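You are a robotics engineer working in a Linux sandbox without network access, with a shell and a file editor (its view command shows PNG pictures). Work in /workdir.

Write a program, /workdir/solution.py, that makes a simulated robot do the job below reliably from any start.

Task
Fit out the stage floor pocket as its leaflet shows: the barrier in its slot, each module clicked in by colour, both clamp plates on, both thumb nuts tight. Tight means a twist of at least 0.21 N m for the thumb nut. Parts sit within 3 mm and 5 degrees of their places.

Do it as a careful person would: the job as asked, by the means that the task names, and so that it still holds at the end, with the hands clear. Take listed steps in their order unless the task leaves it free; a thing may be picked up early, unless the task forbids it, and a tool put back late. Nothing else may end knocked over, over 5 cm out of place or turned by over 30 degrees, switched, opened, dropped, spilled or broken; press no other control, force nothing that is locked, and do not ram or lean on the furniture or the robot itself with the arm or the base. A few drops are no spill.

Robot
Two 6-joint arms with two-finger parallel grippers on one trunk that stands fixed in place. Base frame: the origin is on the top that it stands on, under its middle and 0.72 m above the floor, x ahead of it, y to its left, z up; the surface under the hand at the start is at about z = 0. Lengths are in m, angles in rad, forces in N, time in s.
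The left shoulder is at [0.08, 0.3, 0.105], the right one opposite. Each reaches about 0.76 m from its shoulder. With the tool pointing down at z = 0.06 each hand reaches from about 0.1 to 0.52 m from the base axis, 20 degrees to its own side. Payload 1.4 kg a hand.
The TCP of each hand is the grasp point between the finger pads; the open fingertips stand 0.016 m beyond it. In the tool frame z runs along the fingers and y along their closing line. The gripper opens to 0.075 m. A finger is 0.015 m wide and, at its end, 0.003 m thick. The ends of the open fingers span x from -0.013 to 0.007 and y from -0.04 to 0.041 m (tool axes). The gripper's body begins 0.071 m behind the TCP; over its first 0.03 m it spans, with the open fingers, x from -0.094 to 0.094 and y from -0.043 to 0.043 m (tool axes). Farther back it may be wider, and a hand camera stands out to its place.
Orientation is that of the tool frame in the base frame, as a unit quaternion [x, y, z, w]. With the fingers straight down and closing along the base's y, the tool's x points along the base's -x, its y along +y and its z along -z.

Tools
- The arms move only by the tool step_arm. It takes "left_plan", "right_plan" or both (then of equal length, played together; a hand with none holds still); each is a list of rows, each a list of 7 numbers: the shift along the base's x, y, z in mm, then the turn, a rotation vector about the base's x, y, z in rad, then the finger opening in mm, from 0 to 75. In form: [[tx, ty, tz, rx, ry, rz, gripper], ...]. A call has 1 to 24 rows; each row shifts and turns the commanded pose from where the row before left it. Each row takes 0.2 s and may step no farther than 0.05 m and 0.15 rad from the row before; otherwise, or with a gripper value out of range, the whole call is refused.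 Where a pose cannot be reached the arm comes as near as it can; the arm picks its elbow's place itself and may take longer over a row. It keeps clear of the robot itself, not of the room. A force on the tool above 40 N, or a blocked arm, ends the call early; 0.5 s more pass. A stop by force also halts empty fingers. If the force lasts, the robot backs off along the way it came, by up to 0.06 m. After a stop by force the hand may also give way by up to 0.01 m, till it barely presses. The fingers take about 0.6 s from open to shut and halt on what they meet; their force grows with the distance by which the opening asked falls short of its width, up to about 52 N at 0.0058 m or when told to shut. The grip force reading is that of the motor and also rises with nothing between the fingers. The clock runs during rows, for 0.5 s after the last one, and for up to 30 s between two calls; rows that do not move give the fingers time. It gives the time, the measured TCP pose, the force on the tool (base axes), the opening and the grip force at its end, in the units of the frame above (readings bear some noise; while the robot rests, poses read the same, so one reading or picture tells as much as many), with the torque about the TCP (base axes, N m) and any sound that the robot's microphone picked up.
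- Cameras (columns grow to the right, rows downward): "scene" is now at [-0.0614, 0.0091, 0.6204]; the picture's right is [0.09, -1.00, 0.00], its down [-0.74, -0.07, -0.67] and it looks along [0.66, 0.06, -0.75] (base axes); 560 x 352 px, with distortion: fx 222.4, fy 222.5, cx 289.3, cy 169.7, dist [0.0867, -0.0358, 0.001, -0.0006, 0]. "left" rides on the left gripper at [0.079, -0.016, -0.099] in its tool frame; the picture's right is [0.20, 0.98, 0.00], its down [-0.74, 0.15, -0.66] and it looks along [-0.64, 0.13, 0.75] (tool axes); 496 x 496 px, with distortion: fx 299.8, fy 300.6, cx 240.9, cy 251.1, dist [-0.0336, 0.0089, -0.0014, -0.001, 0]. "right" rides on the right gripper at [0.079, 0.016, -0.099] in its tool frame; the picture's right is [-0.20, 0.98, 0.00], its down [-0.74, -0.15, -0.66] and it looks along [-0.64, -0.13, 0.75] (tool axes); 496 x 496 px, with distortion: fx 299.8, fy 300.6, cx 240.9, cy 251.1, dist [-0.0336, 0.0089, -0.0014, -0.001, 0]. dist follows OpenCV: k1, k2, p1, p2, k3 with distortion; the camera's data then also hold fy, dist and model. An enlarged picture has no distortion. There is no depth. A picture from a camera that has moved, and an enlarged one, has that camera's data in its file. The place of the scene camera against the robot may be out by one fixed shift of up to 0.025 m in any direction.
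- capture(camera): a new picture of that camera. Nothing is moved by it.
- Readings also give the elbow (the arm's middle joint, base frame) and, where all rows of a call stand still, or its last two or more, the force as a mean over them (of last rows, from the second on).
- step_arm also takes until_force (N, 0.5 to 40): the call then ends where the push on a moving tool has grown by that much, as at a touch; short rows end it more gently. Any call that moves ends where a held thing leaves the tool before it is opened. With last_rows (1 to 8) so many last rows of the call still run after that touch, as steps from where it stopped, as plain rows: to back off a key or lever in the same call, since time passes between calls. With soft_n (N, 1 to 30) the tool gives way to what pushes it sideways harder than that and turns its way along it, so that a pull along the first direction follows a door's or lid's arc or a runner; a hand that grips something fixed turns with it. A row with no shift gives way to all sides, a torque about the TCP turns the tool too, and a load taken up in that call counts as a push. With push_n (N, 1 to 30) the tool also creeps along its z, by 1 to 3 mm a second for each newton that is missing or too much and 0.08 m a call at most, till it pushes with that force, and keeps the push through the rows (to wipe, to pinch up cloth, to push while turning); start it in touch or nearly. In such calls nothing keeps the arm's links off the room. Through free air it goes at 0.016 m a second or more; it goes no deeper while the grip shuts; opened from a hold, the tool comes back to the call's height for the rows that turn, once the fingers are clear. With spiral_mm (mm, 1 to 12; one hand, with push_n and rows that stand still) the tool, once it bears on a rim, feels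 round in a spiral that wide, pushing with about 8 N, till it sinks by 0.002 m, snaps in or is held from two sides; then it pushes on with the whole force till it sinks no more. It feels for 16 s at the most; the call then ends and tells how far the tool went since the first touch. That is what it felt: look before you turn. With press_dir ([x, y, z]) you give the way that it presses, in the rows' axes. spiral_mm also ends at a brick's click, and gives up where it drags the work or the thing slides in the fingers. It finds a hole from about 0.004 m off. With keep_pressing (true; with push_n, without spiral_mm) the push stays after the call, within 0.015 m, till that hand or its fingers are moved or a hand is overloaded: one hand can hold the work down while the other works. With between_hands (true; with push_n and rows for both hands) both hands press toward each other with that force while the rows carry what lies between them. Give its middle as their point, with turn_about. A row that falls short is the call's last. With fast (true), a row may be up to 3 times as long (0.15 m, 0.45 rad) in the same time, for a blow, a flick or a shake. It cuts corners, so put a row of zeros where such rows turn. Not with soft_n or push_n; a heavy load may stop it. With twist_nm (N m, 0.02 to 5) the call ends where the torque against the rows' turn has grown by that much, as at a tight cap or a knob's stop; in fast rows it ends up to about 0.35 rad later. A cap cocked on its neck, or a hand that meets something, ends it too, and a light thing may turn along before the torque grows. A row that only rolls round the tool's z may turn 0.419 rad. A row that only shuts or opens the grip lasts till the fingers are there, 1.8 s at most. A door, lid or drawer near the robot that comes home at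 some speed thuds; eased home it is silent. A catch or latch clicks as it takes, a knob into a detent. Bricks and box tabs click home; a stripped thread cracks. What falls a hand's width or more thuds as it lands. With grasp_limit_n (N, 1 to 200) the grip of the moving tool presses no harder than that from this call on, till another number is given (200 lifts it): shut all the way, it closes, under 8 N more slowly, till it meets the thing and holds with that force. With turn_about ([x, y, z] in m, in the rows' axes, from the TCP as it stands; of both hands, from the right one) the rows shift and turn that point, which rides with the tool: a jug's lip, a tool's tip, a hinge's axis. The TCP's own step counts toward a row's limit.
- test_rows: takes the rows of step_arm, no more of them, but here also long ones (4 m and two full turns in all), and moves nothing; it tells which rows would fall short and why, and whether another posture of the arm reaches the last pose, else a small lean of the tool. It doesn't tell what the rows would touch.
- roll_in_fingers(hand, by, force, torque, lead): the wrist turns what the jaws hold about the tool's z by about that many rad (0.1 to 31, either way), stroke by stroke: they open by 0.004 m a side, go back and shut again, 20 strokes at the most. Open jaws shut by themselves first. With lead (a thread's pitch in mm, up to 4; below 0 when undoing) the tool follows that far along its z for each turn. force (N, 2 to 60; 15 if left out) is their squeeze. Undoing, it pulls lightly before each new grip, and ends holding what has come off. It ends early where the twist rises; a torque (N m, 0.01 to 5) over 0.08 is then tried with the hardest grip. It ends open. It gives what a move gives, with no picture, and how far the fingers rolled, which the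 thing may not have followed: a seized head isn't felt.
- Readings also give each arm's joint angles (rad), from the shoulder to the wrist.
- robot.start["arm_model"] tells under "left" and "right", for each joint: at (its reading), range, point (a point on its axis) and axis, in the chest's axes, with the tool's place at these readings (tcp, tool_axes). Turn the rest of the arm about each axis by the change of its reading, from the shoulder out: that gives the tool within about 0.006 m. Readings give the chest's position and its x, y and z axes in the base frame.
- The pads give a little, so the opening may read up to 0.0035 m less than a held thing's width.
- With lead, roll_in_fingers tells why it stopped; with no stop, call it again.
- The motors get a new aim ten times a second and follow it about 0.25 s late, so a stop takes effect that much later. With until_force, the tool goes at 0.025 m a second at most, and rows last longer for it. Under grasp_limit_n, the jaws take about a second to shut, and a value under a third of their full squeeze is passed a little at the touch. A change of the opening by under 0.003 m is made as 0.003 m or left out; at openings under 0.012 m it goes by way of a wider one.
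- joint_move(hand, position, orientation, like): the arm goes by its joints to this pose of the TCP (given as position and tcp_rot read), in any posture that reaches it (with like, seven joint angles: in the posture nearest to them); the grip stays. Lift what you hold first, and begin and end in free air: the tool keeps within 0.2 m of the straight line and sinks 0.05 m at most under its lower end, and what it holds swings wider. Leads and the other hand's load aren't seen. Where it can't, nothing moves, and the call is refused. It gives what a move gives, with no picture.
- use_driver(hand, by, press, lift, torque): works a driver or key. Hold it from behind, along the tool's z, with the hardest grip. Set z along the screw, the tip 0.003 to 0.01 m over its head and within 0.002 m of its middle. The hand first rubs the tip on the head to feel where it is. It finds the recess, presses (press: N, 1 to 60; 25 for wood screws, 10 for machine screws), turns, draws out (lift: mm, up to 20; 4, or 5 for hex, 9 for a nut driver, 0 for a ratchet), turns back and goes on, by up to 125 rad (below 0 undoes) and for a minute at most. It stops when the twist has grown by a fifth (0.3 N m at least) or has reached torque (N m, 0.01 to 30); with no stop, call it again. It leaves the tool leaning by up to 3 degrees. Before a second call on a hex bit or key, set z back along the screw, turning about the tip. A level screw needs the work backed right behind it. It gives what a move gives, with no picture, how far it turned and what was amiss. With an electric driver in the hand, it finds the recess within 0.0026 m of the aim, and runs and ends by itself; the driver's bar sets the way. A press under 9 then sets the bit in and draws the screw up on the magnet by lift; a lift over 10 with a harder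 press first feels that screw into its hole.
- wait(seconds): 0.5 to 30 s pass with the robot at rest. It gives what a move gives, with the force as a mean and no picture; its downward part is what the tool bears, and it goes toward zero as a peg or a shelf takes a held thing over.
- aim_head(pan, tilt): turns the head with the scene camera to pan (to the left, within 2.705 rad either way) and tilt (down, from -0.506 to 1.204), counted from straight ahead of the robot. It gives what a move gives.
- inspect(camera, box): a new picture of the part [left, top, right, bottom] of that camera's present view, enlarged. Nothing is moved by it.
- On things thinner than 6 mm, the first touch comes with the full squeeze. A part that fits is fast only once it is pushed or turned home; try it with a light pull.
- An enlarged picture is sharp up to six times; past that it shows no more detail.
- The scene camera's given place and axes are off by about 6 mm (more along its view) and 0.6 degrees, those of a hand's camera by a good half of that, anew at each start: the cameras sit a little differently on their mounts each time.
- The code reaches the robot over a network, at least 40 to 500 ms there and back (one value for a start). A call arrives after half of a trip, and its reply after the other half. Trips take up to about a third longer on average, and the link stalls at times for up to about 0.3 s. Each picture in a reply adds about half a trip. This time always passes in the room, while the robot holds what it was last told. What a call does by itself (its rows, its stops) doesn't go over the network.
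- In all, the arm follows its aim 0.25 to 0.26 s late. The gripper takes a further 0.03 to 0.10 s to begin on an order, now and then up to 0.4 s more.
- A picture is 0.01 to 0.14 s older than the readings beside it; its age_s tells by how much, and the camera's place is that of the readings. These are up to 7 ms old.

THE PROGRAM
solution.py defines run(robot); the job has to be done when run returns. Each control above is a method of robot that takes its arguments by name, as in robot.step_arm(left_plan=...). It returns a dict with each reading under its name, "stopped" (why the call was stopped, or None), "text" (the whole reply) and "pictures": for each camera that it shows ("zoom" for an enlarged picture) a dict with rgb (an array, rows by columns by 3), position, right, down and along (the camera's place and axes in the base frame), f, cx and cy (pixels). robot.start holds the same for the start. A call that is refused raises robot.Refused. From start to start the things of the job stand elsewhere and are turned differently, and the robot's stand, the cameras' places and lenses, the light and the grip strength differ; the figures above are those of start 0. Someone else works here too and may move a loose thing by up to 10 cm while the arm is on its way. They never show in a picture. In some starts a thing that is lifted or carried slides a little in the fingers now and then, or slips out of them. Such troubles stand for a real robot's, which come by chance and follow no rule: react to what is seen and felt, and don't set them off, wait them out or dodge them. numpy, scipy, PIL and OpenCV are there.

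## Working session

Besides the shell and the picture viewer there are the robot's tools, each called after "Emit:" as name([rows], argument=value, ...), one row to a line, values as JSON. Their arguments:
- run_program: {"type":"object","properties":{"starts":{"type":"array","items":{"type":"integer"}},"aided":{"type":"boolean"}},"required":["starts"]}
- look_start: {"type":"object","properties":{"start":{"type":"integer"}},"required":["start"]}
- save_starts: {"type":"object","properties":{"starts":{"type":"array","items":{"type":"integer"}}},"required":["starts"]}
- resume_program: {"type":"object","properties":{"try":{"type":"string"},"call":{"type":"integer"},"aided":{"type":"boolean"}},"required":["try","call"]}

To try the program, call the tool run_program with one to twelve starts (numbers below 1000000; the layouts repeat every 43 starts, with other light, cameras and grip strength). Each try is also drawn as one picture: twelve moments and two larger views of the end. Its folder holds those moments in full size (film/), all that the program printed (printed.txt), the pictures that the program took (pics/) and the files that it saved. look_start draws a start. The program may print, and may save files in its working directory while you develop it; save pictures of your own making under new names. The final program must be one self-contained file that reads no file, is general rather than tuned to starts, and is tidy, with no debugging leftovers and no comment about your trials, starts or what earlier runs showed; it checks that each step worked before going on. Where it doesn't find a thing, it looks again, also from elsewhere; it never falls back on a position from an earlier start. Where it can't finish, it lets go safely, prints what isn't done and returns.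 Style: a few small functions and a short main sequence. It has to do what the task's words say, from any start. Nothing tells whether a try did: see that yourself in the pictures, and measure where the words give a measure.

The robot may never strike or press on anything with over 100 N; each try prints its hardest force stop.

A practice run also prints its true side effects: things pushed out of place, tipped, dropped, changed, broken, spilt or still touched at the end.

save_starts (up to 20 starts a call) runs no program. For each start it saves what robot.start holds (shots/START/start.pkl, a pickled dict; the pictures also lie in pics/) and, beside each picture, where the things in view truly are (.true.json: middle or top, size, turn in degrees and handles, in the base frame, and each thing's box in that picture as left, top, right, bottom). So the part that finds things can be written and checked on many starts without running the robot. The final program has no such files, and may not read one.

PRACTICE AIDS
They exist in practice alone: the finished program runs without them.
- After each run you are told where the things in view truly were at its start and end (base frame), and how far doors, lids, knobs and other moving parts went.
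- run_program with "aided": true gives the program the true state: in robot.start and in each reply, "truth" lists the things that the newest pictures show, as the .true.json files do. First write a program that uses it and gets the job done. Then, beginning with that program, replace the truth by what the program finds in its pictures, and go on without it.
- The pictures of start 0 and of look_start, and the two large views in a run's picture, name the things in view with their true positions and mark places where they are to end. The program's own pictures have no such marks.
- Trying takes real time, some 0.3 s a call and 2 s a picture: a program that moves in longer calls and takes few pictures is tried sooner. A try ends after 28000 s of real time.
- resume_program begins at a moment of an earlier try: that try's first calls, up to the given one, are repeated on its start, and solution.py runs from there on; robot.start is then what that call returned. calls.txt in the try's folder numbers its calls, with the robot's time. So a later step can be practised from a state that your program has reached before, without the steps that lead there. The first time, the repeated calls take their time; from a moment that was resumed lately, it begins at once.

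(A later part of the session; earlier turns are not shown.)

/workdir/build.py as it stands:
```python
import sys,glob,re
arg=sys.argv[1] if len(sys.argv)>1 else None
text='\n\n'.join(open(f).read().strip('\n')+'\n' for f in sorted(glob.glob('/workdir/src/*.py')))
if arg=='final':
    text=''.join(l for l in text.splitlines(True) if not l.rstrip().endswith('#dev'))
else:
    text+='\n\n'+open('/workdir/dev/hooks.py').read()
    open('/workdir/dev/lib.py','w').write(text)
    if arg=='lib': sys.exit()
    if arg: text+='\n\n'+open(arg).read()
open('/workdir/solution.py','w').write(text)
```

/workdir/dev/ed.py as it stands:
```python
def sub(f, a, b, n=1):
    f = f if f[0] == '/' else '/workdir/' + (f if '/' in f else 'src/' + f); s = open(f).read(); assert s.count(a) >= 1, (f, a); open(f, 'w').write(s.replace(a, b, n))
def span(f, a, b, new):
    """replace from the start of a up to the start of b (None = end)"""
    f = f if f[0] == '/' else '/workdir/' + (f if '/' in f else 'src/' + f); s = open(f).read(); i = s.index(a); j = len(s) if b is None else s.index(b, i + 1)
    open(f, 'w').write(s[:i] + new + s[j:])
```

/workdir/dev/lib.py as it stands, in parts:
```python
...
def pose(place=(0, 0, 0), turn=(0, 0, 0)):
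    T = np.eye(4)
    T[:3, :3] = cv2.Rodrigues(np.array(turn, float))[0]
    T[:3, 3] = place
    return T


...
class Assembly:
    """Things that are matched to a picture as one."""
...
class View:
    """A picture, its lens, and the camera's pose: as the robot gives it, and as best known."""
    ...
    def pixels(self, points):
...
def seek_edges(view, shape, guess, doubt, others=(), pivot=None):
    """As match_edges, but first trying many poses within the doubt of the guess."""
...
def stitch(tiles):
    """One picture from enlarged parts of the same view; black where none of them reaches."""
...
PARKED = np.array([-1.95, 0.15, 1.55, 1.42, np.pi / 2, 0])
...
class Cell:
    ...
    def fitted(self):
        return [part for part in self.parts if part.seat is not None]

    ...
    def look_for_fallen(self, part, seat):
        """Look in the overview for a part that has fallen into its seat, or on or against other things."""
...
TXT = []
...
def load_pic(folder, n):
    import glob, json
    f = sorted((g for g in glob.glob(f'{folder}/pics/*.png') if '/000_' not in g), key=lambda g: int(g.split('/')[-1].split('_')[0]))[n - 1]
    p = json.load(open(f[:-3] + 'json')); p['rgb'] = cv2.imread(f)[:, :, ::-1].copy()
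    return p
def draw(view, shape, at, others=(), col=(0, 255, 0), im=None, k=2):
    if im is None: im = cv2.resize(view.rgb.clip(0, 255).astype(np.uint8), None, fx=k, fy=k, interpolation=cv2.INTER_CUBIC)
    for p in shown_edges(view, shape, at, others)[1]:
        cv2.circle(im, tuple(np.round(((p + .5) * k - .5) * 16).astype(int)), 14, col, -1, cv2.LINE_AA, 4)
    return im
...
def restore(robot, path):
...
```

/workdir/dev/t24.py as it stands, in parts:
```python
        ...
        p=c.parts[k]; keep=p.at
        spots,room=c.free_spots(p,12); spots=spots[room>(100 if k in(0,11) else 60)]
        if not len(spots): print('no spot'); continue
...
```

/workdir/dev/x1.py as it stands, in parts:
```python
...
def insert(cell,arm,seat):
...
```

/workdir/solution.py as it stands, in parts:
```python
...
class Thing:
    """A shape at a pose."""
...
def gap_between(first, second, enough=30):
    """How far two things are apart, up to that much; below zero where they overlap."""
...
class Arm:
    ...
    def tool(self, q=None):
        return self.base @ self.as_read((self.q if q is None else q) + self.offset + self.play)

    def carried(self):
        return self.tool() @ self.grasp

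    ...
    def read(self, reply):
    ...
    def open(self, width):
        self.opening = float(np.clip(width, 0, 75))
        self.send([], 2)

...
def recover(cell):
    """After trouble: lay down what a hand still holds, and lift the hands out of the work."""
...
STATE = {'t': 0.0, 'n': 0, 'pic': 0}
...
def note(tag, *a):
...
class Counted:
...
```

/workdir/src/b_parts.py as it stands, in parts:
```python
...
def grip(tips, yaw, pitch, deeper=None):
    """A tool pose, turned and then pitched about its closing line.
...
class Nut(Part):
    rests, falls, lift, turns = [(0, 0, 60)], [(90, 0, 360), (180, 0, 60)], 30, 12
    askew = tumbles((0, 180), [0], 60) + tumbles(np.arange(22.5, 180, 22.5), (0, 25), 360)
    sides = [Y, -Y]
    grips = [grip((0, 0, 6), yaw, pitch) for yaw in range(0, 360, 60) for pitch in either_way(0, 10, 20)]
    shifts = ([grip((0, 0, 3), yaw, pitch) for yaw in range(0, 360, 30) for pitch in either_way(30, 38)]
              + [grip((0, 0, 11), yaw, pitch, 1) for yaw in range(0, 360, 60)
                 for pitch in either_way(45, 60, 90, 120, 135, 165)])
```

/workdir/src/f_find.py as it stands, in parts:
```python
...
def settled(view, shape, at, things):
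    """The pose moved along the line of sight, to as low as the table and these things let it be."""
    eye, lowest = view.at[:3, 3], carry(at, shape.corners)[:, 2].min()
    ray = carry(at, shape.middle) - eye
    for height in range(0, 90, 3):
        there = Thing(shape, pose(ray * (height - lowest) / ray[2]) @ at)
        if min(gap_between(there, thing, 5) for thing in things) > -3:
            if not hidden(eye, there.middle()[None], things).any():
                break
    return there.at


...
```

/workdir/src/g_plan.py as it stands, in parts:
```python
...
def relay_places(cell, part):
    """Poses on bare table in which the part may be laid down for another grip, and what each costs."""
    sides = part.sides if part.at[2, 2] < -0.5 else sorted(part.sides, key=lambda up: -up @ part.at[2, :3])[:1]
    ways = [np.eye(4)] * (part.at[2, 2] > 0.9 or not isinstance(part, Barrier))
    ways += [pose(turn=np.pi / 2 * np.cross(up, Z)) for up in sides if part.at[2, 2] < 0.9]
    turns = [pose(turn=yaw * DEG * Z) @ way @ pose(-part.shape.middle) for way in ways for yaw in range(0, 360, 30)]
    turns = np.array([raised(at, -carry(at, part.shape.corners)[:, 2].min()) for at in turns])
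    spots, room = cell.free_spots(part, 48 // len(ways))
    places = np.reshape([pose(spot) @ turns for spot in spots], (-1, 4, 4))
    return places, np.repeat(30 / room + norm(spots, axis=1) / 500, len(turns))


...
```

```bash
cd /workdir && python3 - <<'EOF'
import sys; sys.path.insert(0,'dev')
from ed import *
sub('g_plan.py','ways = [np.eye(4)] * (part.at[2, 2] > 0.9 or not isinstance(part, Barrier))','ways = [] if isinstance(part, Barrier) and part.at[2, 2] < 0.9 else [np.eye(4)]')
sub('b_parts.py','''              + [grip((0, 0, 11), yaw, pitch, 1) for yaw in range(0, 360, 60)''','''              + [grip((0, 0, 11), yaw, pitch, 1) for yaw in range(0, 360, 30)''')
EOF
python3 build.py lib; sed -i 's/100 if k in(0,11) else 60/85 if k in(0,11) else 60/' dev/t24.py
(timeout 500 python3 dev/t17.py 9 12 3 > /tmp/a.txt 2>&1 &) ; timeout 500 python3 dev/t24.py 0 3 9 12 2>&1 | cut -c1-220; cut -c1-900 /tmp/a.txt
```

```text
_start0 red barrier 1 [  39.  -240.     2.    69.3   69.3   69.3] |  69 0:85 1:7 [234.1 -71.8 115.    0.    0.  160.3] |  2 1:7 [  0.   0.  24.   0.   0. 180.]
_start0 red barrier 0 [-484.4  -80.5    2.    12.7  121.   121. ] |  19 0:86 1:7 [194.1 -72.  115.    0.    0.  160.3] |  2 1:7 [  0.   0.  24.   0.   0. 180.]
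_start0 purple nut 1 [360. -60.  18. 180.   0.   0.] |  90 1:187 1:120 0:3 [411.  -60.   13.9  69.3  69.3  69.3] |  40 1:120 0:28 [  80. -200.    0.   -0.   -0.  -90.] |  6 0:3 [   0.   46.   67.   -0.   -0. -120.]
_start0 purple nut 1 [ 404.5 -112.2   13.9   87.8  -23.5  -23.5] |  63 0:191 0:7 [-320. -220.    0.    0.    0.  150.] |  4 0:7 [  0. -46.  67.  -0.  -0. -90.]
_start0 blue module 4 [ -20.  -240.    46.   178.5   23.5    0. ] |  385 1:61 0:35 0:31 0:3 [  80.  -163.    17.   -69.3  -69.3  -69.3] |  352 0:36 0:31 0:3 [-300.1 -208.5   17.    23.5  -87.8   23.5] |  20 0:31 0:17 [  
_start0 dark plate 2 [480. 100.   0.   0.   0.  72.] |  433 1:17 0:13 [  40. -240.    0.    0.    0.  180.] |  20 0:13 [  0.  46.  60.   0.   0. 180.]
_start3 red barrier 0 [-492.3  -77.     2.    34.7  106.7  106.7] |  18 0:65 1:7 [123.9 -57.1 115.    0.    0.  159.9] |  2 1:7 [  0.   0.  24.   0.   0. 180.]
_start3 red barrier 0 [-500.   -53.5    2.    76.9   55.8   55.8] |  26 0:65 1:7 [123.9 -57.1 115.    0.    0.  159.9] |  2 1:7 [  0.   0.  24.   0.   0. 180.]
_start3 purple nut 1 [ 360.  -160.    18.   173.9   46.6    0. ] |  102 1:187 1:191 1:14 [ 389.  -100.    13.9   69.3  -69.3  -69.3] |  38 1:191 1:29 [ 420. -140.    0.   -0.   -0. -120.] |  4 1:29 [ 0. 46. 67.  0.  0.  
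_start3 purple nut 0 [ 420.  -131.    13.9   90.     0.     0. ] |  52 1:191 1:13 [ 420. -140.    0.   -0.   -0. -150.] |  12 1:13 [  0. -46.  67.   0.   0. 180.]
_start3 blue module 1 [400.  -60.   46.  155.9  90.    0. ] |  151 1:58 0:88 0:7 [ 223.  -100.    17.    69.3  -69.3  -69.3] |  47 0:88 0:13 [-360.  -20.    0.    0.    0.  120.] |  2 0:7 [-42. -46.  24.   0.   0.  90.]
_start3 dark plate 0 [-520.  100.    0.    0.    0.   96.] |  4 0:19 [ 0. 46. 60.  0.  0.  0.]
_start9 red barrier 0 [   3.  -327.7    2.    82.7   42.1   42.1] |  37 1:26 0:3 [-256.3  125.8  115.     0.     0.   154.9] |  2 0:3 [  0.   0.  24.   0.   0. 180.]
_start9 red barrier 0 [  45.9 -315.6    2.    39.5  102.8  102.8] |  37 1:20 0:3 [-256.3  125.8  115.     0.     0.   154.9] |  2 0:3 [  0.   0.  24.   0.   0. 180.]
_start9 purple nut 0 [  60.  -300.    18.   178.5   23.5    0. ] | FAIL
_start9 purple nut 1 [  55.5 -307.8   13.9   29.6  110.4  110.4] |  90 1:122 1:120 1:7 [  -4.5 -272.2   13.9   87.8   23.5   23.5] |  34 1:120 1:12 [  -0. -280.    0.    0.    0.  180.] |  4 1:12 [  0. -46.  67.   0.   0
_start9 blue module 1 [ 320. -280.   46.  180.    0.    0.] |  165 1:21 1:28 1:12 [  31.5 -359.9   17.   -90.7   52.4   90.7] |  18 1:28 1:2 [   0. -280.    0.    0.    0.  120.] |  2 1:2 [-42. -46.  24.   0.   0. 180.]
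_start9 dark plate 0 [  60. -300.    0.    0.    0.   72.] |  32 1:17 [  0.  46.  60.   0.   0. 180.]
start12 red barrier 0 [447.7 -43.    2.   86.8  28.2  28.2] |  24 1:26 0:3 [-133.2  -64.1  115.    -0.    -0.  -160.3] |  2 0:3 [  0.   0.  24.   0.   0. 180.]
start12 red barrier 0 [-394.1  -44.4    2.    85.6   32.9   32.9] |  37 0:86 1:7 [ 66.8 -65.1 115.    0.    0.  159.7] |  2 1:7 [  0.   0.  24.   0.   0. 180.]
start12 purple nut 1 [360.  -40.   18.  166.3  68.9   0. ] |  121 1:187 1:120 1:4 [392.2 -75.5  13.9  80.9  46.7  46.7] |  46 1:120 1:29 [ 360.  -40.    0.   -0.   -0. -120.] |  12 1:29 [ 0. 46. 67.  0.  0.  0.]
start12 purple nut 1 [351.  -40.   13.9  69.3  69.3  69.3] |  46 1:120 1:28 [ 360.  -40.    0.   -0.   -0. -120.] |  14 1:3 [  0. -46.  67.   0.   0.   0.]
start12 blue module 1 [-380.   -60.    46.   173.9   46.6    0. ] |  92 0:21 0:71 0:13 [-459.9 -111.5   17.   -23.5   87.8   23.5] |  17 0:72 0:7 [-160. -160.    0.    0.    0.   90.] |  2 0:7 [-42. -46.  24.   0.   0.  
start12 dark plate 0 [-400. -140.    0.    0.    0.  174.] |  4 0:19 [ 0. 46. 60.  0.  0.  0.]
_start3 4 158 red barrier 4 0:5 [ 0.  0. 24.  0.  0.  0.] | orange 83 0:138 0:51 0:18 [-460.1  -48.5   17.    80.9  -46.7  -46.7] | white 114 0:55 0:51 0:3 [-180.1  -91.5   17.    52.4  -90.7  -90.7] | white 9 1:19 [42. 46. 24.  0.  0. 90.] | orange 107 1:130 1:51 1:3 [428.5 -80.1  17.   87.8  23.5  23.5] | red 26 1:51 0:7 [-240.  -40.    0.   -0.   -0. -120.] | blue 35 0:51 0:2 [-240.  -40.    0.   -0.   -0. -150.] | yellow 3 0:13 [ 42. -46.  24.   0.   0.   0.] | green 32 1:51 1:7 [ 240. -100.    0.   -0.   -0.  -90.] | plate 8 0:19 [ 0. 46. 60.  0.  0.  0.] | plate 8 1:18 [  0. -46.  60.   0.   0. 180.] | nut 18 0:19 [ 0. 46. 67.  0.  0. 30.] | nut 27 1:28 [  0. -46.  67.   0.   0.  30.]
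_start9 7 185 red barrier 4 1:0 [  0.   0.  24.   0.   0. 180.] | orange 105 0:132 1:88 1:8 [-188.5   -0.1   17.    87.8  -23.5  -23.5] | white 36 0:89 1:18 [-280.  -80.    0.    0.    0.    0.] | white 112 1:85 1:51 1:13 [ -11.5 -260.1   17.    87.8   23.5   23.5] | orange 26 1:88 1:9 [   0. -280.    0.   -0.   -0. -150.] | red 104 1:55 1:51 1:7 [ -11.5 -260.1   17.    87.8   23.5   23.5] | blue 34 0:88 1:17 [-200. -120.    0.    0.    0.    0.] | yellow 44 1:52 1:12 [-220.  -60.    0.   -0.   -0. -150.] | green 34 1:52 1:2 [ 160. -200.    0.    0.    0.  120.] | plate 455 1:152 1:13 [-240. -120.    0.    0.    0.  -30.] | plate 12 1:13 [  0. -46.  60.   0.   0. 180.] | nut 38 1:28 [  0.  46.  67.   0.   0. -30.] | nut 145 1:168 1:22 [ 160. -200.    0.    0.    0.    0.]
start12 6 185 red barrier 4 0:1 [  0.   0.  24.   0.   0. 180.] | orange 98 0:138 0:88 0:8 [-177.   -20.    17.    69.3  -69.3  -69.3] | white 34 1:52 0:9 [-340. -160.    0.   -0.   -0. -120.] | white 35 1:90 1:13 [220.  60.   0.   0.   0.  30.] | orange 111 1:138 1:88 1:3 [280.   3.  17.  90.   0.   0.] | red 136 0:83 0:51 0:3 [-439.9 -171.5   17.    52.4   90.7   90.7] | blue 41 0:52 0:2 [-120. -140.    0.    0.    0.  180.] | yellow 173 0:138 0:89 0:9 [-200.    3.   17.   90.    0.    0.] | green 137 1:138 0:52 1:6 [-140.1 -191.5   17.    52.4  -90.7  -90.7] | plate 4 1:19 [  0.  46.  60.   0.   0. 180.] | plate 8 0:18 [  0. -46.  60.   0.   0.   0.] | nut 9 0:24 [  0.  46.  67.   0.   0. -30.] | nut 39 1:18 [  0. -46.  67.   0.   0. 150.]
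```

```bash
cd /workdir && cat > dev/drops.py <<'EOF'
# dev: deliberate drops, and go on after an impasse
DROP = {'rows': None, 'rng': None, 'done': set(), 'step': 0}
CHANCE = {'Barrier': 0.7, 'Module': 0.14, 'Plate': 0.4, 'Nut': 0.4}
STATE['patience'] = 4
_getattr = Counted.__getattr__
def _with_drop(self, name):
    call = _getattr(self, name)
    if name != 'step_arm': return call
    def step(**kw):
        arm = DROP.get('arm'); key = arm and arm.name + '_plan'
        if DROP['rows'] is None or key not in kw or not arm.held: return call(**kw)
        rows = kw[key]
        if DROP['rows'] >= min(len(rows), 19): DROP['rows'] = max(DROP['rows'] - len(rows), 0); return call(**kw)
        n, DROP['rows'] = DROP['rows'], None
        wide = min(arm.gap + 12, 75)
        loose = [r[:6] + [wide] for r in (rows[n:n + 2] + [[0.0] * 7] * 3)[:3]]
        r = call(**dict(kw, **{key: rows[:n] + loose + [[0.0] * 7] * 2}))
        r['stopped'] = 'dev drop'; r['text'] += '\nheld thing left (dev)'
        note('DROP', arm.held, arm.carried())
        return r
    return step
Counted.__getattr__ = _with_drop
_shut_on = shut_on
def shut_on(arm, part, tool, hold):
    DROP['rows'] = None
    _shut_on(arm, part, tool, hold)
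    rng = DROP['rng'] = DROP['rng'] or np.random.default_rng(int(abs(arm.tool()[0, 3]) * 1000))
    if DROP['step'] not in DROP['done'] and rng.random() < CHANCE[type(part).__name__]:
        DROP['done'].add(DROP['step']); DROP['rows'], DROP['arm'] = int(rng.integers(4, 34)), arm
_install = install
def install(cell, name, place, fit):
    DROP['step'] += 1
    try: _install(cell, name, place, fit)
    except Impasse as e:
        note('IMPASSE', e); print('IMPASSE', e)
    except Exception:
        note('CRASH', traceback.format_exc()[-1200:]); print('CRASH', name)
        for arm in cell.arms: arm.held = arm.held
        recover(cell)
EOF
grep -n "print(f\"Trying" src/j_main.py; python3 build.py dev/drops.py && python3 -c "
import importlib.util,os
os.chdir('/tmp')
s=importlib.util.spec_from_file_location('s','/workdir/solution.py');m=importlib.util.module_from_spec(s);s.loader.exec_module(m);print('ok')"; grep -n "cp_\|TROUBLE\|DONE" runs/019_start3/notes.txt | tail -12; ls runs/019_start3/*.pkl runs/019_start1/*.pkl | tr '\n' ' '
```

```text
39:            print(f"Trying again: {trouble}.")
ok
169:234 p59 397s DONE orange module [-98.  46.  47.   0.   0.]
221:304 p75 518s DONE white module [-42.  46.  47.  -0.   1.]
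245:333 p81 571s DONE white module [42. 46. 47.  0.  0.]
307:437 p103 719s DONE orange module [98. 46. 47.  0.  1.]
344:488 p113 816s DONE red module [-98. -46.  47.  -0.   0.]
381:542 p123 896s DONE blue module [-42. -46.  47.   0.   0.]
406:568 p129 938s DONE yellow module [ 42. -46.  48.  -0.   1.]
445:629 p140 1035s DONE green module [ 98. -46.  47.  -0.   0.]
487:672 p151 1119s DONE dark plate [-1. 45. 64. -0.  0.]
520:709 p161 1184s DONE dark plate [ -0. -46.  64.  -0.   0.]
569:870 p168 1531s DONE purple nut [ 0.2 46.  76.  13.   0. ]
625:956 p185 1678s TROUBLE the purple nut is not in its seat
runs/019_start1/cp_0.pkl runs/019_start1/cp_1.pkl runs/019_start1/cp_2.pkl runs/019_start1/cp_3.pkl runs/019_start1/cp_4.pkl runs/019_start1/cp_5.pkl runs/019_start1/cp_6.pkl runs/019_start1/cp_7.pkl runs/019_start1/cp_8.pkl runs/019_start1/cp_9.pkl runs/019_start1/log.pkl runs/019_start1/ov_0.pkl runs/019_start1/ov_5.pkl runs/019_start3/cp_0.pkl runs/019_start3/cp_1.pkl runs/019_start3/cp_10.pkl runs/019_start3/cp_11.pkl runs/019_start3/cp_12.pkl runs/019_start3/cp_2.pkl runs/019_start3/cp_3.pkl runs/019_start3/cp_4.pkl runs/019_start3/cp_5.pkl runs/019_start3/cp_6.pkl runs/019_start3/cp_7.pkl runs/019_start3/cp_8.pkl runs/019_start3/cp_9.pkl runs/019_start3/cp_onstud.pkl runs/019_start3/log.pkl runs/019_start3/ov_0.pkl runs/019_start3/ov_5.pkl 
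```

```bash
cd /workdir && tail -32 runs/019_start3/notes.txt | cut -c1-170; echo; tail -42 runs/019_start1/notes.txt | cut -c1-170
```

```text
948 p185 1664s pocket left 0.69892275 911 [-2.88 -1.38  0.85 -1.03 -0.15  0.9 ]
956 p185 1678s TROUBLE the purple nut is not in its seat
957 p185 1678s route left 20 900 0
960 p186 1687s follow 0.8431098 [ 1.5  5.  -0.  -0.   0.  -0.8]
968 p193 1690s head view 6 0.87292737 1667 [-16.42   1.28   9.93   0.12  -0.92  -0.66]
968 p193 1690s found purple nut None None
969 p193 1690s route left 20 900 0
972 p194 1703s pocket left 0.6788948 1051 [-1.   -0.57 -1.28  0.43  0.08  0.37]
973 p194 1703s route left 20 900 0
976 p194 1713s route right 20 900 0
979 p195 1722s pocket right 0.83822143 958 [-1.77 -1.93  0.23  0.09 -0.05 -0.16]
980 p195 1722s route right 20 900 0
983 p195 1732s route left 20 900 0
986 p196 1738s route left 20 900 0
988 p196 1744s route right 20 900 0
991 p197 1750s route right 20 900 0
993 p197 1757s route left 20 900 0
996 p198 1760s route left 20 900 0
998 p198 1765s route right 20 900 0
1001 p199 1769s route right 20 900 0
1003 p199 1774s route left 20 900 0
1006 p200 1785s pocket left 0.726435 1344 [-0.62 -0.16 -4.07  0.92  0.42  0.03]
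1007 p200 1785s route left 20 900 0
1010 p200 1796s route right 20 900 0
1013 p201 1808s pocket right 0.8434339 891 [-1.47 -3.08  0.25  0.24 -0.9  -0.19]
1014 p201 1808s route right 20 900 0
1017 p202 1819s follow 0.8370212 [-0.8  0.9  0.  -0.   0.   0. ]
1028 p212 1822s head view 9 0.8730922 1665 [-13.61   0.23   8.45   0.3   -0.88  -0.56]
1028 p212 1822s found purple nut None None
1029 p213 1822s follow 0.8706418 [-0.9  0.3  0.   0.   0.   0.1]
1040 p223 1831s head view 9 0.86264 1664 [-14.01   0.55  11.22   0.1   -0.61  -0.53]
1040 p223 1831s found purple nut None None

832 p181 1111s route left 20 900 0
834 p182 1113s pocket left 0.67593163 152 [  1.64 -10.6   -1.75  -0.34   0.02   1.03]
834 p182 1113s spot dark plate 0.8745854 0.93064517 197 [  1.17 -10.94  -1.    -0.65  -0.14   1.27]
836 p183 1115s spot dark plate 0.85071456 0.88832486 197 [-0.74 -0.74 -0.24 -0.2  -0.42 -0.19]
837 p183 1117s at grip [-1.57 -1.11 -1.99 -0.31  0.35 -0.45]
838 p183 1118s closed 47.60 48.00 59.60 [-1.58 -1.12 -2.09 -0.35  0.34 -0.43]
840 p184 1120s grasp dark plate 0.9447514 0.96365803 181 47.60 [-0.5  -0.25  0.91  0.13 -0.14 -0.51] [-0.21 -0.48  0.29  0.46  0.15 -0.67]
843 p184 1120s route left 20 900 120
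845 p185 1126s pocket left 0.31231624 415 [ 1.66 -0.92  3.24 -1.41 -0.32 -0.59]
845 p185 1126s grasp dark plate 0.93233025 0.9369281 181 47.60 [-0.14 -0.08  0.08  0.01  0.02 -0.04] [ 0.17 -0.3  -0.47  0.34  0.25 -0.18]
845 p185 1126s sight [  1.1  45.9 115.1   0.3  -0.1 179.4] true [  0.  24. 120.   2.   0.]
845 p185 1126s TROUBLE the pocket is not where it was seen
849 p185 1129s route left 20 900 120
851 p186 1134s grasp dark plate 0.92479473 0.92107445 181 47.60 [-0.04 -0.    0.    0.    0.01  0.  ] [ 0.02 -0.05 -0.14  0.33  0.07 -0.02]
852 p186 1138s laid [0.12 0.53 0.13 0.09 0.11 0.15]
861 p186 1146s route left 20 900 120
864 p187 1156s follow 0.7027869 [-0.3 -4.  -0.1 -0.   0.  -0.4]
875 p197 1158s head view 9 0.7520494 1614 [ 11.47 -27.03   8.6    0.28  -0.3    2.04]
875 p197 1158s found purple nut 0.9857148 [310.8 -39.6   0.    0.   -0.   16.3]
875 p197 1158s found purple nut 0.97844535 [-404.1   -2.1    0.    -0.     0.    -6. ]
875 p197 1158s found dark plate 1.263123 [ 181.6 -212.5    0.    -0.    -0.    63. ]
875 p197 1158s found dark plate 0.54155964 [   0.  -455.4    0.    -0.    -0.    -0.1]
878 p197 1158s plan dark plate 20 0:17:5.7+2.0
881 p197 1158s route left 20 900 120
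884 p198 1173s pocket left 0.58271325 126 [-2.4  -0.72 -0.18  0.68  0.17  0.99]
884 p198 1173s spot dark plate 1.063822 0.9354839 279 [-5.16 18.89  1.19 -0.6   0.12 -1.94]
887 p198 1173s plan dark plate 20 0:17:5.7+2.2
888 p198 1173s route left 20 900 0
890 p199 1175s pocket left 0.6040079 127 [-1.03 -4.83 -3.96 -0.81 -0.38  0.97]
890 p199 1175s spot dark plate 0.8505833 0.9191919 198 [-3.5  -4.31 -4.16 -0.97 -0.12  0.87]
892 p200 1177s spot dark plate 0.8588929 0.91648394 197 [ 1.5  -0.87 -0.74 -0.11 -0.64 -0.08]
893 p200 1179s at grip [-0.43  0.28 -0.26  0.39  0.22 -0.3 ]
894 p200 1180s closed 47.60 48.00 60.20 [-0.22  0.5  -0.42  0.28  0.13 -0.21]
896 p201 1182s grasp dark plate 0.9015646 0.96629214 179 47.60 [ 0.25 -0.18  0.34  0.12 -0.01 -0.17] [ 0.9  -0.5  -0.64  0.67  0.34 -0.34]
899 p201 1182s route left 20 900 120
901 p202 1188s pocket left 0.2936463 426 [ 1.16 -2.5  -1.24 -0.37 -0.05 -0.1 ]
901 p202 1188s grasp dark plate 0.9050279 0.92650247 179 47.60 [ 0.02 -0.09  0.06  0.01 -0.02 -0.03] [ 0.5  -0.36 -0.72  0.57  0.27 -0.18]
901 p202 1188s sight [ -1.2  45.7 112.4   0.4  -0.1 179.3] true [ -2.  20. 118.   1.   1.]
901 p202 1188s TROUBLE the pocket is not where it was seen
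905 p202 1191s route left 20 900 120
907 p203 1196s grasp dark plate 0.8905774 0.95892674 179 47.60 [ 0.04 -0.01 -0.04  0.    0.01 -0.  ] [ 0.58 -0.2  -0.69  0.71  0.18 -0.07]
908 p203 1200s laid [-1.24  0.91 -0.83  0.03  0.09  0.13]
```

```bash
cd /workdir && grep -n "head view\|TROUBLE" runs/019_start1/notes.txt | tail -8 | cut -c1-150; cat > dev/t25.py <<'EOF'
import sys, pickle; sys.path.insert(0, '/workdir/dev')
from lib import *
import lib
os.chdir('/tmp'); lib.checkpoint = lambda *a, **k: None
class R: start=None; Refused=Exception
folder, cp, first, last, name = sys.argv[1], sys.argv[2], int(sys.argv[3]), int(sys.argv[4]), sys.argv[5]
F = f'/workdir/runs/{folder}'
cell = restore(R(), f'{F}/cp_{cp}.pkl')
for a in cell.arms: a.q = PARKED.copy()
v = View(stitch([load_pic(F, k) for k in range(first, last + 1)])); v.at = cell.whole.at; v.tint = cell.overview.tint
f = seek_edges(v, Assembly([cell.pocket] + cell.fitted()), np.eye(4), (10, 10, 6, .01, .01, .01), [], v.at[:3, 3]); v.at = inv(f.at) @ v.at
cell.overview = v
part = [p for p in cell.parts if name in str(p) and p.seat is None][0]
for p in cell.parts:
    if p.seat is None and name in str(p): p.at = None
y = float(sys.argv[6]); part.fell = np.array([0, y, 100.]); t0 = time.time()
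cell.look_for_fallen(part, pose((0, y, 67 if name == 'nut' else 60)))
print(f.support, time.time() - t0, '\n'.join(TXT))
im = draw(v, part.shape, part.at, k=2) if part.at is not None else v.rgb.astype(np.uint8)
c = (v.pixels(np.array([0, 0, 50.])) * 2).astype(int)
cv2.imwrite(f'/tmp/f_{name}.png', im[max(c[1] - 300, 0):c[1] + 250, max(c[0] - 450, 0):c[0] + 450, ::-1])
EOF
python3 dev/t25.py 019_start3 12 188 193 nut -46
```

```text
217:396 p82 471s head view 9 0.88606673 1166 [-8.17 -7.39  9.11  0.32 -0.41 -0.2 ]
431:690 p139 912s TROUBLE the dark plate has slipped out of the fingers
500:763 p164 1025s TROUBLE the dark plate does not drop over the modules
506:795 p176 1059s head view 9 0.5418703 1627 [27.33 -1.62 13.31 -1.66  1.3   2.17]
524:814 p180 1087s TROUBLE the pocket is not where it was seen
540:845 p185 1126s TROUBLE the pocket is not where it was seen
546:875 p197 1158s head view 9 0.7520494 1614 [ 11.47 -27.03   8.6    0.28  -0.3    2.04]
567:901 p202 1188s TROUBLE the pocket is not where it was seen
0.8631377 1.0168683528900146 0 p0 0s fallen seated 0.00 0 [  0. -46.  72.   0.   0.   0.]
0 p0 0s askew purple nut [0.99] [-11.3 -42.9  39.    2.9   0.5  85.5]
0 p0 0s fallen purple nut [-11.2 -58.3  60.4   2.9   0.5  85.5] [-10.88 -58.58  69.38] true None
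```

View /tmp/f_nut.png

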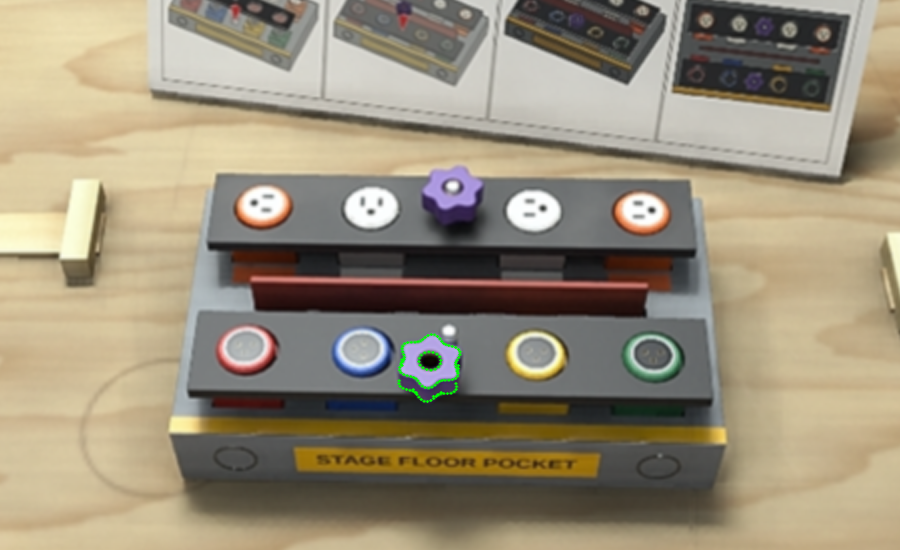

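```bash
cd /workdir && python3 dev/t25.py 019_start1 9 168 176 plate 46; sed -n 431,506p runs/019_start1/notes.txt | cut -c1-150 | grep -v "route\|pocket l\|pocket r\|grasp" | head -60
```

```text
0.7531979 0.20765280723571777 0 p0 0s fallen seated 0.93657494 314 [ 1.7 45.8 71.6 -0.6 -0.4  3.3]
0 p0 0s fallen dark plate [ 1.7 45.8 71.6 -0.6 -0.4  3.3] [ 1.69 45.82 75.08] true None
690 p139 912s TROUBLE the dark plate has slipped out of the fingers
692 p139 912s plan dark plate 18 0:12:5.7+2.9
698 p140 921s spot dark plate 0.9266032 0.93564355 202 [ 2.89  3.08 -0.18 -0.19 -0.05 -0.34]
700 p141 923s spot dark plate 0.8741157 0.95372903 198 [ 3.04  5.35 -1.83  0.06 -0.03  0.11]
701 p141 925s at grip [-0.37 -0.64  1.04  0.08 -0.06 -0.23]
702 p141 927s closed 47.40 48.00 60.30 [-0.54 -0.    0.83 -0.11 -0.14 -0.06]
709 p143 934s sight [ -1.1  49.3 115.8   1.7  -0.3   0.1] true [ -1.  50. 121.  -0.   1.]
711 p144 937s sight [-0.4 47.9 98.2  0.8 -0.2  0.8] true [  0.  49. 102.   1.   0.]
713 p145 940s sight [ 0.8 47.2 92.9  0.9 -0.1 -0.2] true [ 1. 48. 97. -0.  0.]
713 p145 940s putt 0 [0.84 1.24 6.91] 3.20
716 p146 945s sight [ 0.9 47.3 92.8  1.2 -0.5 -0.3] true [ 1. 48. 97. -0.  1.]
716 p146 945s putt 1 [0.89 1.26 6.82] 3.20
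719 p147 950s sight [ 1.  47.4 92.8  1.2 -0.5 -0.1] true [ 1. 48. 97. -0.  1.]
719 p147 950s putt 2 [1.   1.43 6.77] 4.40
722 p148 955s sight [ 0.9 47.5 92.8  1.2 -0.5 -0. ] true [ 1. 48. 97. -0.  1.]
722 p148 955s putt 3 [0.92 1.53 6.85] 5.60
725 p149 960s sight [ 0.9 47.6 92.9  1.3 -0.5  0. ] true [ 1. 48. 97. -0.  1.]
725 p149 960s putt 4 [0.93 1.62 6.89] 6.80
728 p150 965s sight [ 0.8 47.7 92.8  1.6 -0.6  0. ] true [ 1. 48. 97. -0.  1.]
728 p150 965s putt 5 [0.84 1.66 6.85] 7.00
731 p151 970s sight [-8.3 48.4 92.9  1.4  0.5  0.3] true [-8. 49. 97.  1.  1.]
731 p151 970s putt 6 [-8.3  2.4  6.9] 7.00
734 p152 977s sight [20.3 44.3 92.2  0.6 -2.8 -1. ] true [20. 45. 97. -1.  0.]
734 p152 977s putt 7 [20.31 -1.73  6.25] 6.30
738 p153 986s sight [ 2.4 48.4 86.   0.5 -2.3 -0. ] true [ 2. 49. 90. -0.  3.]
738 p153 986s putt 8 [2.39 2.42 0.03] 5.60
741 p154 990s sight [-1.7 48.6 86.3  0.2 -0.6  0.3] true [-1. 49. 90. -0.  4.]
741 p154 990s putt 9 [-1.67  2.65  0.26] 6.80
744 p155 995s sight [ 8.  44.3 85.3  0.7 -0.7 -0.7] true [ 8. 45. 89. -1.  4.]
744 p155 995s putt 10 [ 7.96 -1.7  -0.7 ] 6.10
747 p156 1001s sight [-1.5 46.3 77.2 -0.4  0.4 -0.3] true [-1. 47. 81. -0.  1.]
747 p156 1001s putt 11 [-1.51  0.34 -8.75] 5.40
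749 p157 1004s sight [-1.4 46.3 77.3  1.5  0.  -0.2] true [-1. 47. 81. -0.  1.]
751 p158 1007s sight [-1.2 46.3 77.1  1.1  0.   0.3] true [-1. 47. 81. -0.  0.]
753 p159 1010s sight [-1.1 46.5 76.7  1.  -0.2 -0.3] true [-1. 47. 81. -0.  0.]
755 p160 1013s sight [-0.9 46.5 76.7  1.3 -0.2  0.1] true [ 0. 47. 81. -0.  0.]
757 p161 1016s sight [-0.6 46.5 76.8  0.6 -0.1 -0.7] true [ 0. 47. 81. -1.  0.]
759 p162 1019s sight [-0.1 46.5 76.7  1.  -0.3  0.4] true [ 0. 47. 81.  1.  0.]
761 p163 1022s sight [ 0.2 46.5 76.6  0.6 -0.2 -1.2] true [ 1. 47. 80. -1.  0.]
763 p164 1025s sight [ 0.5 46.5 76.6  1.1 -0.2  1.8] true [ 1. 47. 81.  2.  0.]
763 p164 1025s TROUBLE the dark plate does not drop over the modules
772 p165 1039s laid [-0.83 -0.28 -0.25 -0.24  0.13 -0.82]
784 p166 1057s follow 0.62268543 [  1.6 -22.1  -0.   -0.1  -0.    2.7]
795 p176 1059s head view 9 0.5418703 1627 [27.33 -1.62 13.31 -1.66  1.3   2.17]
```

```bash
cd /workdir && python3 - <<'EOF'
import sys; sys.path.insert(0,'dev')
from ed import *
sub('f_find.py','''    for height in range(0, 90, 3):
        there = Thing(shape, pose(ray * (height - lowest) / ray[2]) @ at)
        if min(gap_between(there, thing, 5) for thing in things) > -3:''','''    for height in range(0, 90, 2):
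        there = Thing(shape, pose(ray * (height - lowest) / ray[2]) @ at)
        if min(gap_between(there, thing, 5) for thing in things) > -2:''')
EOF
cat > dev/lint.py <<'EOF'
import ast,sys,builtins,symtable,re
f=sys.argv[1] if len(sys.argv)>1 else '/workdir/solution.py'; s=open(f).read()
top=symtable.symtable(s,f,'exec'); defined={x.get_name() for x in top.get_symbols() if x.is_assigned() or x.is_imported() or x.is_namespace()}|set(dir(builtins))
used=set()
def walk(t):
    for x in t.get_symbols():
        if x.is_referenced() and (x.is_global() or t is top):
            used.add(x.get_name())
            if x.get_name() not in defined: print('undefined',x.get_name(),'in',t.get_name())
        elif t.get_type()=='function' and x.is_local() and not x.is_referenced() and not x.is_parameter() and x.get_name()!='_' and not any(x.get_name() in [y.get_name() for y in c.get_symbols()] for c in t.get_children()): print('unused local',x.get_name(),'in',t.get_name())
    for c in t.get_children(): walk(c)
walk(top)
print('unused globals',sorted(x.get_name() for x in top.get_symbols() if x.get_name() not in used))
tree=ast.parse(s); attrs={n.attr for n in ast.walk(tree) if isinstance(n,ast.Attribute) and isinstance(n.ctx,ast.Load)}
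print('unused methods/attrs',sorted({n.name for c in ast.walk(tree) if isinstance(c,ast.ClassDef) for n in c.body if isinstance(n,ast.FunctionDef) and n.name not in attrs and not n.name.startswith('__')}|{n.attr for n in ast.walk(tree) if isinstance(n,ast.Attribute) and isinstance(n.ctx,ast.Store) and n.attr not in attrs}))
for i,l in enumerate(s.split('\n')):
    if len(l)>120: print('long',i+1,l[:70])
EOF
python3 build.py final && python3 dev/lint.py; python3 build.py lib; python3 dev/t25.py 019_start3 12 188 193 nut -46 | tail -1; python3 build.py dev/drops.py
```

```text
unused local signs in box
unused local near in edges
unused local s in hand_shape
unused local cells in paint_chart
unused local eye in polygons
unused local dx in seek_edges
unused local dy in seek_edges
unused local blur in seek_edges
unused local point in lean_for
unused local errors in doubt
unused local toward in search
unused local over in grip_costs
unused local price in plan_move
unused local others in is_seated
unused local level in plan_stroke
unused local first in plan_stroke
unused globals ['fit_module', 'fit_nut', 'fit_plate', 'lobe', 'run']
unused methods/attrs []
long 1237         kept, found = (seek_edges(view, shape, np.eye(4), (size, size,
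long 1337         keep = (wood.mean(1) > 0.7) & (room > 55) & (carry(inv(self.ba
0 p0 0s fallen purple nut [-11.2 -58.3  60.4   2.9   0.5  85.5] [-10.88 -58.58  69.38] true None
```

Emit:
run_program(starts=[0,2,4,5], aided=true)

```text
start 0: the program ran to its end; ended at 1434 s after 1319 calls; force stops 0; side effects: none; picture: runs/020_start0/film.png
truly, at the start (base frame, m): red barrier middle [0.245, 0.191, 0.027], turned -102.0 degrees; clamp plate middle [0.433, 0.407, 0.02], turned -95.0 degrees; clamp plate middle [0.461, -0.213, 0.02], turned -90.0 degrees; red audio module middle [0.177, -0.195, 0.017], turned -16.0 degrees; blue audio module middle [0.14, 0.238, 0.017], turned -103.0 degrees; yellow audio module middle [0.221, 0.343, 0.023], turned -49.0 degrees; green audio module middle [0.223, -0.058, 0.017], turned -171.0 degrees; orange power module middle [0.314, 0.319, 0.023], turned -128.0 degrees; white power module middle [0.272, -0.128, 0.017], turned 121.0 degrees; white power module middle [0.356, 0.392, 0.023], turned -74.0 degrees; orange power module middle [0.334, -0.099, 0.023], turned -100.0 degrees; thumb nut middle [0.286, -0.287, 0.009], turned -169.0 degrees; batten rest middle [0.461, -0.213, 0.008], turned -90.0 degrees; batten rest middle [0.433, 0.407, 0.008], turned -95.0 degrees; slotted block middle [0.245, 0.191, 0.01], turned -102.0 degrees; floor pocket middle [0.38, 0.1, 0.043], turned -90.0 degrees
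truly, at the end (base frame, m): red barrier middle [0.381, 0.101, 0.045], turned -90.0 degrees; clamp plate middle [0.25, 0.097, 0.018], turned -99.0 degrees; clamp plate middle [0.461, -0.213, 0.02], turned -90.0 degrees; red audio module middle [0.334, 0.198, 0.047], turned -91.0 degrees; blue audio module middle [0.124, 0.282, 0.023], turned -34.0 degrees; yellow audio module middle [0.334, 0.058, 0.048], turned -90.0 degrees; green audio module middle [0.334, 0.002, 0.048], turned 90.0 degrees; orange power module middle [0.426, 0.198, 0.047], turned 0.0 degrees; white power module middle [0.426, 0.058, 0.048], turned 90.0 degrees; white power module middle [0.426, 0.142, 0.047], turned 90.0 degrees; orange power module middle [0.426, 0.002, 0.048], turned -90.0 degrees; thumb nut middle [0.404, 0.106, 0.06], turned 49.0 degrees; thumb nut middle [0.286, -0.287, 0.009], turned -169.0 degrees
Trying again: the red barrier has slipped out of the fingers.
Trying again: something is in the way of the blue module.
Trying again: the blue module has slipped out of the fingers.
Trying again: something is in the way of the blue module.
Trying again: no grip gets the blue module to its seat.
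Trying again: no grip gets the blue module to its seat.
IMPASSE the blue module could not be fitted
Trying again: the green module has slipped out of the fingers.
Trying again: the green module has slipped out of the fingers.
Trying again: the dark plate has slipped out of the fingers.
Trying again: the pocket is not where it was seen.
Trying again: the pocket is not where it was seen.
Trying again: the pocket is not where it was seen.
Trying again: the pocket is not where it was seen.
IMPASSE the dark plate could not be fitted
Trying again: the pocket is not where it was seen.
Trying again: no grip gets the dark plate to its seat.
Trying again: the dark plate is not where it was seen.
Trying again: no grip gets the dark plate to its seat.
Trying again: no grip gets the dark plate to its seat.
IMPASSE the dark plate could not be fitted
Trying again: the pocket is not where it was seen.
Trying again: no grip gets the purple nut to its seat.
Trying again: no grip gets the purple nut to its seat.
Trying again: no grip gets the purple nut to its seat.
Trying again: no grip gets the purple nut to its seat.
IMPASSE the purple nut could not be fitted
Trying again: no grip gets the purple nut to its seat.
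Trying again: no grip gets the purple nut to its seat.
Trying again: no grip gets the purple nut to its seat.
Trying again: no grip gets the purple nut to its seat.
Trying again: no grip gets the purple nut to its seat.
IMPASSE the purple nut could not be fitted
The pocket is fitted out.
cpu 211 MB 225

start 2: the program ran to its end; ended at 3348 s after 2461 calls; force stops 0; side effects: none; picture: runs/020_start2/film.png
truly, at the start (base frame, m): red barrier middle [0.219, 0.118, 0.027], turned -80.0 degrees; clamp plate middle [0.465, 0.415, 0.02], turned -88.0 degrees; clamp plate middle [0.547, -0.162, 0.02], turned -76.0 degrees; red audio module middle [0.079, -0.084, 0.017], turned -38.0 degrees; blue audio module middle [0.159, 0.304, 0.017], turned 141.0 degrees; yellow audio module middle [0.23, 0.399, 0.017], turned -3.0 degrees; green audio module middle [0.17, -0.064, 0.017], turned 2.0 degrees; orange power module middle [0.39, 0.338, 0.017], turned -4.0 degrees; white power module middle [0.42, -0.18, 0.023], turned -97.0 degrees; white power module middle [0.282, 0.295, 0.017], turned -66.0 degrees; orange power module middle [0.246, -0.077, 0.023], turned -88.0 degrees; thumb nut middle [0.339, 0.39, 0.009], turned 74.0 degrees; thumb nut middle [0.261, -0.132, 0.009], turned 177.0 degrees; batten rest middle [0.465, 0.415, 0.008], turned -88.0 degrees; floor pocket middle [0.38, 0.1, 0.043], turned -90.0 degrees; batten rest middle [0.547, -0.162, 0.008], turned -76.0 degrees
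truly, at the end (base frame, m): red barrier middle [0.373, 0.112, 0.046], turned -68.0 degrees; clamp plate middle [0.333, 0.099, 0.064], turned 91.0 degrees; clamp plate middle [0.64, -0.136, 0.004], turned -69.0 degrees; red audio module middle [0.361, 0.3, 0.023], turned 178.0 degrees; blue audio module middle [0.219, 0.262, 0.023], turned 179.0 degrees; yellow audio module middle [0.334, 0.058, 0.047], turned 89.0 degrees; green audio module middle [0.334, 0.002, 0.047], turned 0.0 degrees; orange power module middle [0.426, 0.002, 0.047], turned 90.0 degrees; white power module middle [0.16, 0.033, 0.023], turned -91.0 degrees; white power module middle [0.426, 0.142, 0.048], turned -90.0 degrees; orange power module middle [0.426, 0.198, 0.047], turned -1.0 degrees; thumb nut middle [0.334, 0.1, 0.076], turned 100.0 degrees; thumb nut middle [0.426, 0.1, 0.076], turned -151.0 degrees
Trying again: the red barrier has slipped out of the fingers.
Trying again: the red barrier is not where it was seen.
Trying again: the red barrier is not where it was seen.
Trying again: the red barrier is not where it was seen.
Trying again: the red barrier is not where it was seen.
IMPASSE the red barrier could not be fitted
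Trying again: the white module is not where it was seen.
Trying again: the white module does not go in.
Trying again: the white module does not go in.
Trying again: the white module does not go in.
Trying again: the white module does not go in.
Trying again: the white module does not go in.
IMPASSE the white module could not be fitted
Trying again: the red module is not where it was seen.
Trying again: the red module has slipped out of the fingers.
Trying again: the red module does not go in.
Trying again: the red module does not go in.
Trying again: the red module does not go in.
IMPASSE the red module could not be fitted
Trying again: the blue module does not go in.
Trying again: the blue module has slipped out of the fingers.
Trying again: the blue module does not go in.
Trying again: the blue module does not go in.
Trying again: the blue module does not go in.
IMPASSE the blue module could not be fitted
Trying again: the yellow module has slipped out of the fingers.
Trying again: the fingers missed the dark plate.
Trying again: the dark plate has slipped out of the fingers.
Trying again: no grip gets the dark plate to its seat.
Trying again: no grip gets the dark plate to its seat.
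Trying again: no grip gets the dark plate to its seat.
IMPASSE the dark plate could not be fitted
Trying again: the purple nut has slipped out of the fingers.
Trying again: the purple nut has slipped out of the fingers.
The pocket is fitted out.
cpu 374 MB 220

start 4: the program ran to its end; ended at 1926 s after 1179 calls; force stops 0; side effects: none; picture: runs/020_start4/film.png
truly, at the start (base frame, m): red barrier middle [0.226, 0.104, 0.027], turned -65.0 degrees; clamp plate middle [0.485, 0.42, 0.02], turned -81.0 degrees; clamp plate middle [0.478, -0.216, 0.02], turned -104.0 degrees; red audio module middle [0.233, -0.243, 0.017], turned -135.0 degrees; blue audio module middle [0.23, 0.254, 0.017], turned 67.0 degrees; green audio module middle [0.141, -0.005, 0.017], turned -91.0 degrees; orange power module middle [0.384, 0.302, 0.017], turned -173.0 degrees; white power module middle [0.381, -0.14, 0.017], turned 103.0 degrees; white power module middle [0.327, 0.366, 0.017], turned -45.0 degrees; orange power module middle [0.245, -0.059, 0.017], turned -40.0 degrees; thumb nut middle [0.187, -0.155, 0.009], turned 93.0 degrees; batten rest middle [0.478, -0.216, 0.008], turned -104.0 degrees; batten rest middle [0.485, 0.42, 0.008], turned -81.0 degrees; floor pocket middle [0.38, 0.1, 0.043], turned -90.0 degrees; slotted block middle [0.226, 0.104, 0.01], turned -65.0 degrees; floor pocket leaflet middle [0.659, 0.052, 0.133], turned -86.0 degrees
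truly, at the end (base frame, m): red barrier middle [0.38, 0.101, 0.045], turned -90.0 degrees; clamp plate middle [0.334, 0.101, 0.064], turned 90.0 degrees; clamp plate middle [0.425, 0.1, 0.064], turned -90.0 degrees; red audio module middle [0.334, 0.198, 0.047], turned -90.0 degrees; blue audio module middle [0.334, 0.142, 0.047], turned 90.0 degrees; yellow audio module middle [0.334, 0.058, 0.047], turned 90.0 degrees; green audio module middle [0.334, 0.002, 0.047], turned 0.0 degrees; orange power module middle [0.426, 0.198, 0.047], turned -1.0 degrees; white power module middle [0.426, 0.058, 0.047], turned -1.0 degrees; white power module middle [0.426, 0.142, 0.047], turned 0.0 degrees; orange power module middle [0.426, 0.002, 0.047], turned 90.0 degrees; thumb nut middle [0.334, 0.1, 0.076], turned 162.0 degrees; thumb nut middle [0.426, 0.1, 0.076], turned 40.0 degrees
Trying again: the white module is not where it was seen.
Trying again: the white module is not where it was seen.
Trying again: the orange module has slipped out of the fingers.
The pocket is fitted out.
cpu 151 MB 213

start 5: the program ran to its end; ended at 2423 s after 1762 calls; force stops 0; side effects: none; picture: runs/020_start5/film.png
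truly, at the start (base frame, m): red barrier middle [0.231, 0.018, 0.027], turned -93.0 degrees; clamp plate middle [0.455, 0.29, 0.02], turned -90.0 degrees; clamp plate middle [0.464, -0.321, 0.02], turned -97.0 degrees; red audio module middle [0.321, -0.383, 0.017], turned 101.0 degrees; blue audio module middle [0.178, 0.162, 0.017], turned 26.0 degrees; yellow audio module middle [0.195, 0.253, 0.017], turned 3.0 degrees; green audio module middle [0.3, -0.215, 0.017], turned -5.0 degrees; orange power module middle [0.319, 0.204, 0.023], turned -109.0 degrees; white power module middle [0.381, -0.298, 0.023], turned -97.0 degrees; white power module middle [0.359, 0.28, 0.017], turned -70.0 degrees; orange power module middle [0.377, -0.206, 0.017], turned -59.0 degrees; thumb nut middle [0.299, 0.341, 0.009], turned 23.0 degrees; thumb nut middle [0.308, -0.321, 0.009], turned -13.0 degrees; batten rest middle [0.455, 0.29, 0.008], turned -90.0 degrees; batten rest middle [0.464, -0.321, 0.008], turned -97.0 degrees; floor pocket middle [0.38, 0.0, 0.043], turned -90.0 degrees
truly, at the end (base frame, m): red barrier middle [0.381, 0.0, 0.045], turned -90.0 degrees; clamp plate middle [0.406, 0.006, 0.066], turned -89.0 degrees; clamp plate middle [0.409, -0.315, 0.011], turned -99.0 degrees; red audio module middle [0.334, 0.098, 0.047], turned 0.0 degrees; blue audio module middle [0.334, 0.042, 0.048], turned 179.0 degrees; yellow audio module middle [0.334, -0.042, 0.047], turned -180.0 degrees; green audio module middle [0.334, -0.098, 0.047], turned 179.0 degrees; orange power module middle [0.426, 0.098, 0.047], turned 180.0 degrees; white power module middle [0.426, 0.042, 0.048], turned 90.0 degrees; white power module middle [0.426, -0.042, 0.048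], turned -90.0 degrees; orange power module middle [0.426, -0.098, 0.047], turned 90.0 degrees; thumb nut middle [0.299, 0.341, 0.009], turned 23.0 degrees; thumb nut middle [0.274, -0.011, 0.009], turned 98.0 degrees
Trying again: the white module has slipped out of the fingers.
Trying again: the blue module has slipped out of the fingers.
Trying again: the green module has slipped out of the fingers.
Trying again: the dark plate has slipped out of the fingers.
Trying again: the dark plate does not go in.
Trying again: the pocket is not where it was seen.
Trying again: the pocket is not where it was seen.
Trying again: the pocket is not where it was seen.
IMPASSE the dark plate could not be fitted
Trying again: the pocket is not where it was seen.
Trying again: the pocket is not where it was seen.
Trying again: the pocket is not where it was seen.
Trying again: the dark plate is not where it was seen.
Trying again: the dark plate is not where it was seen.
IMPASSE the dark plate could not be fitted
Trying again: the pocket is not where it was seen.
Trying again: the pocket is not where it was seen.
Trying again: the pocket is not where it was seen.
Trying again: the pocket is not where it was seen.
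Trying again: the purple nut is not where it was seen.
IMPASSE the purple nut could not be fitted
Trying again: no grip gets the purple nut to its seat.
Trying again: no grip gets the purple nut to its seat.
Trying again: the purple nut is not where it was seen.
Trying again: the pocket is not where it was seen.
Trying again: no grip gets the purple nut to its seat.
IMPASSE the purple nut could not be fitted
The pocket is fitted out.
cpu 214 MB 213
```

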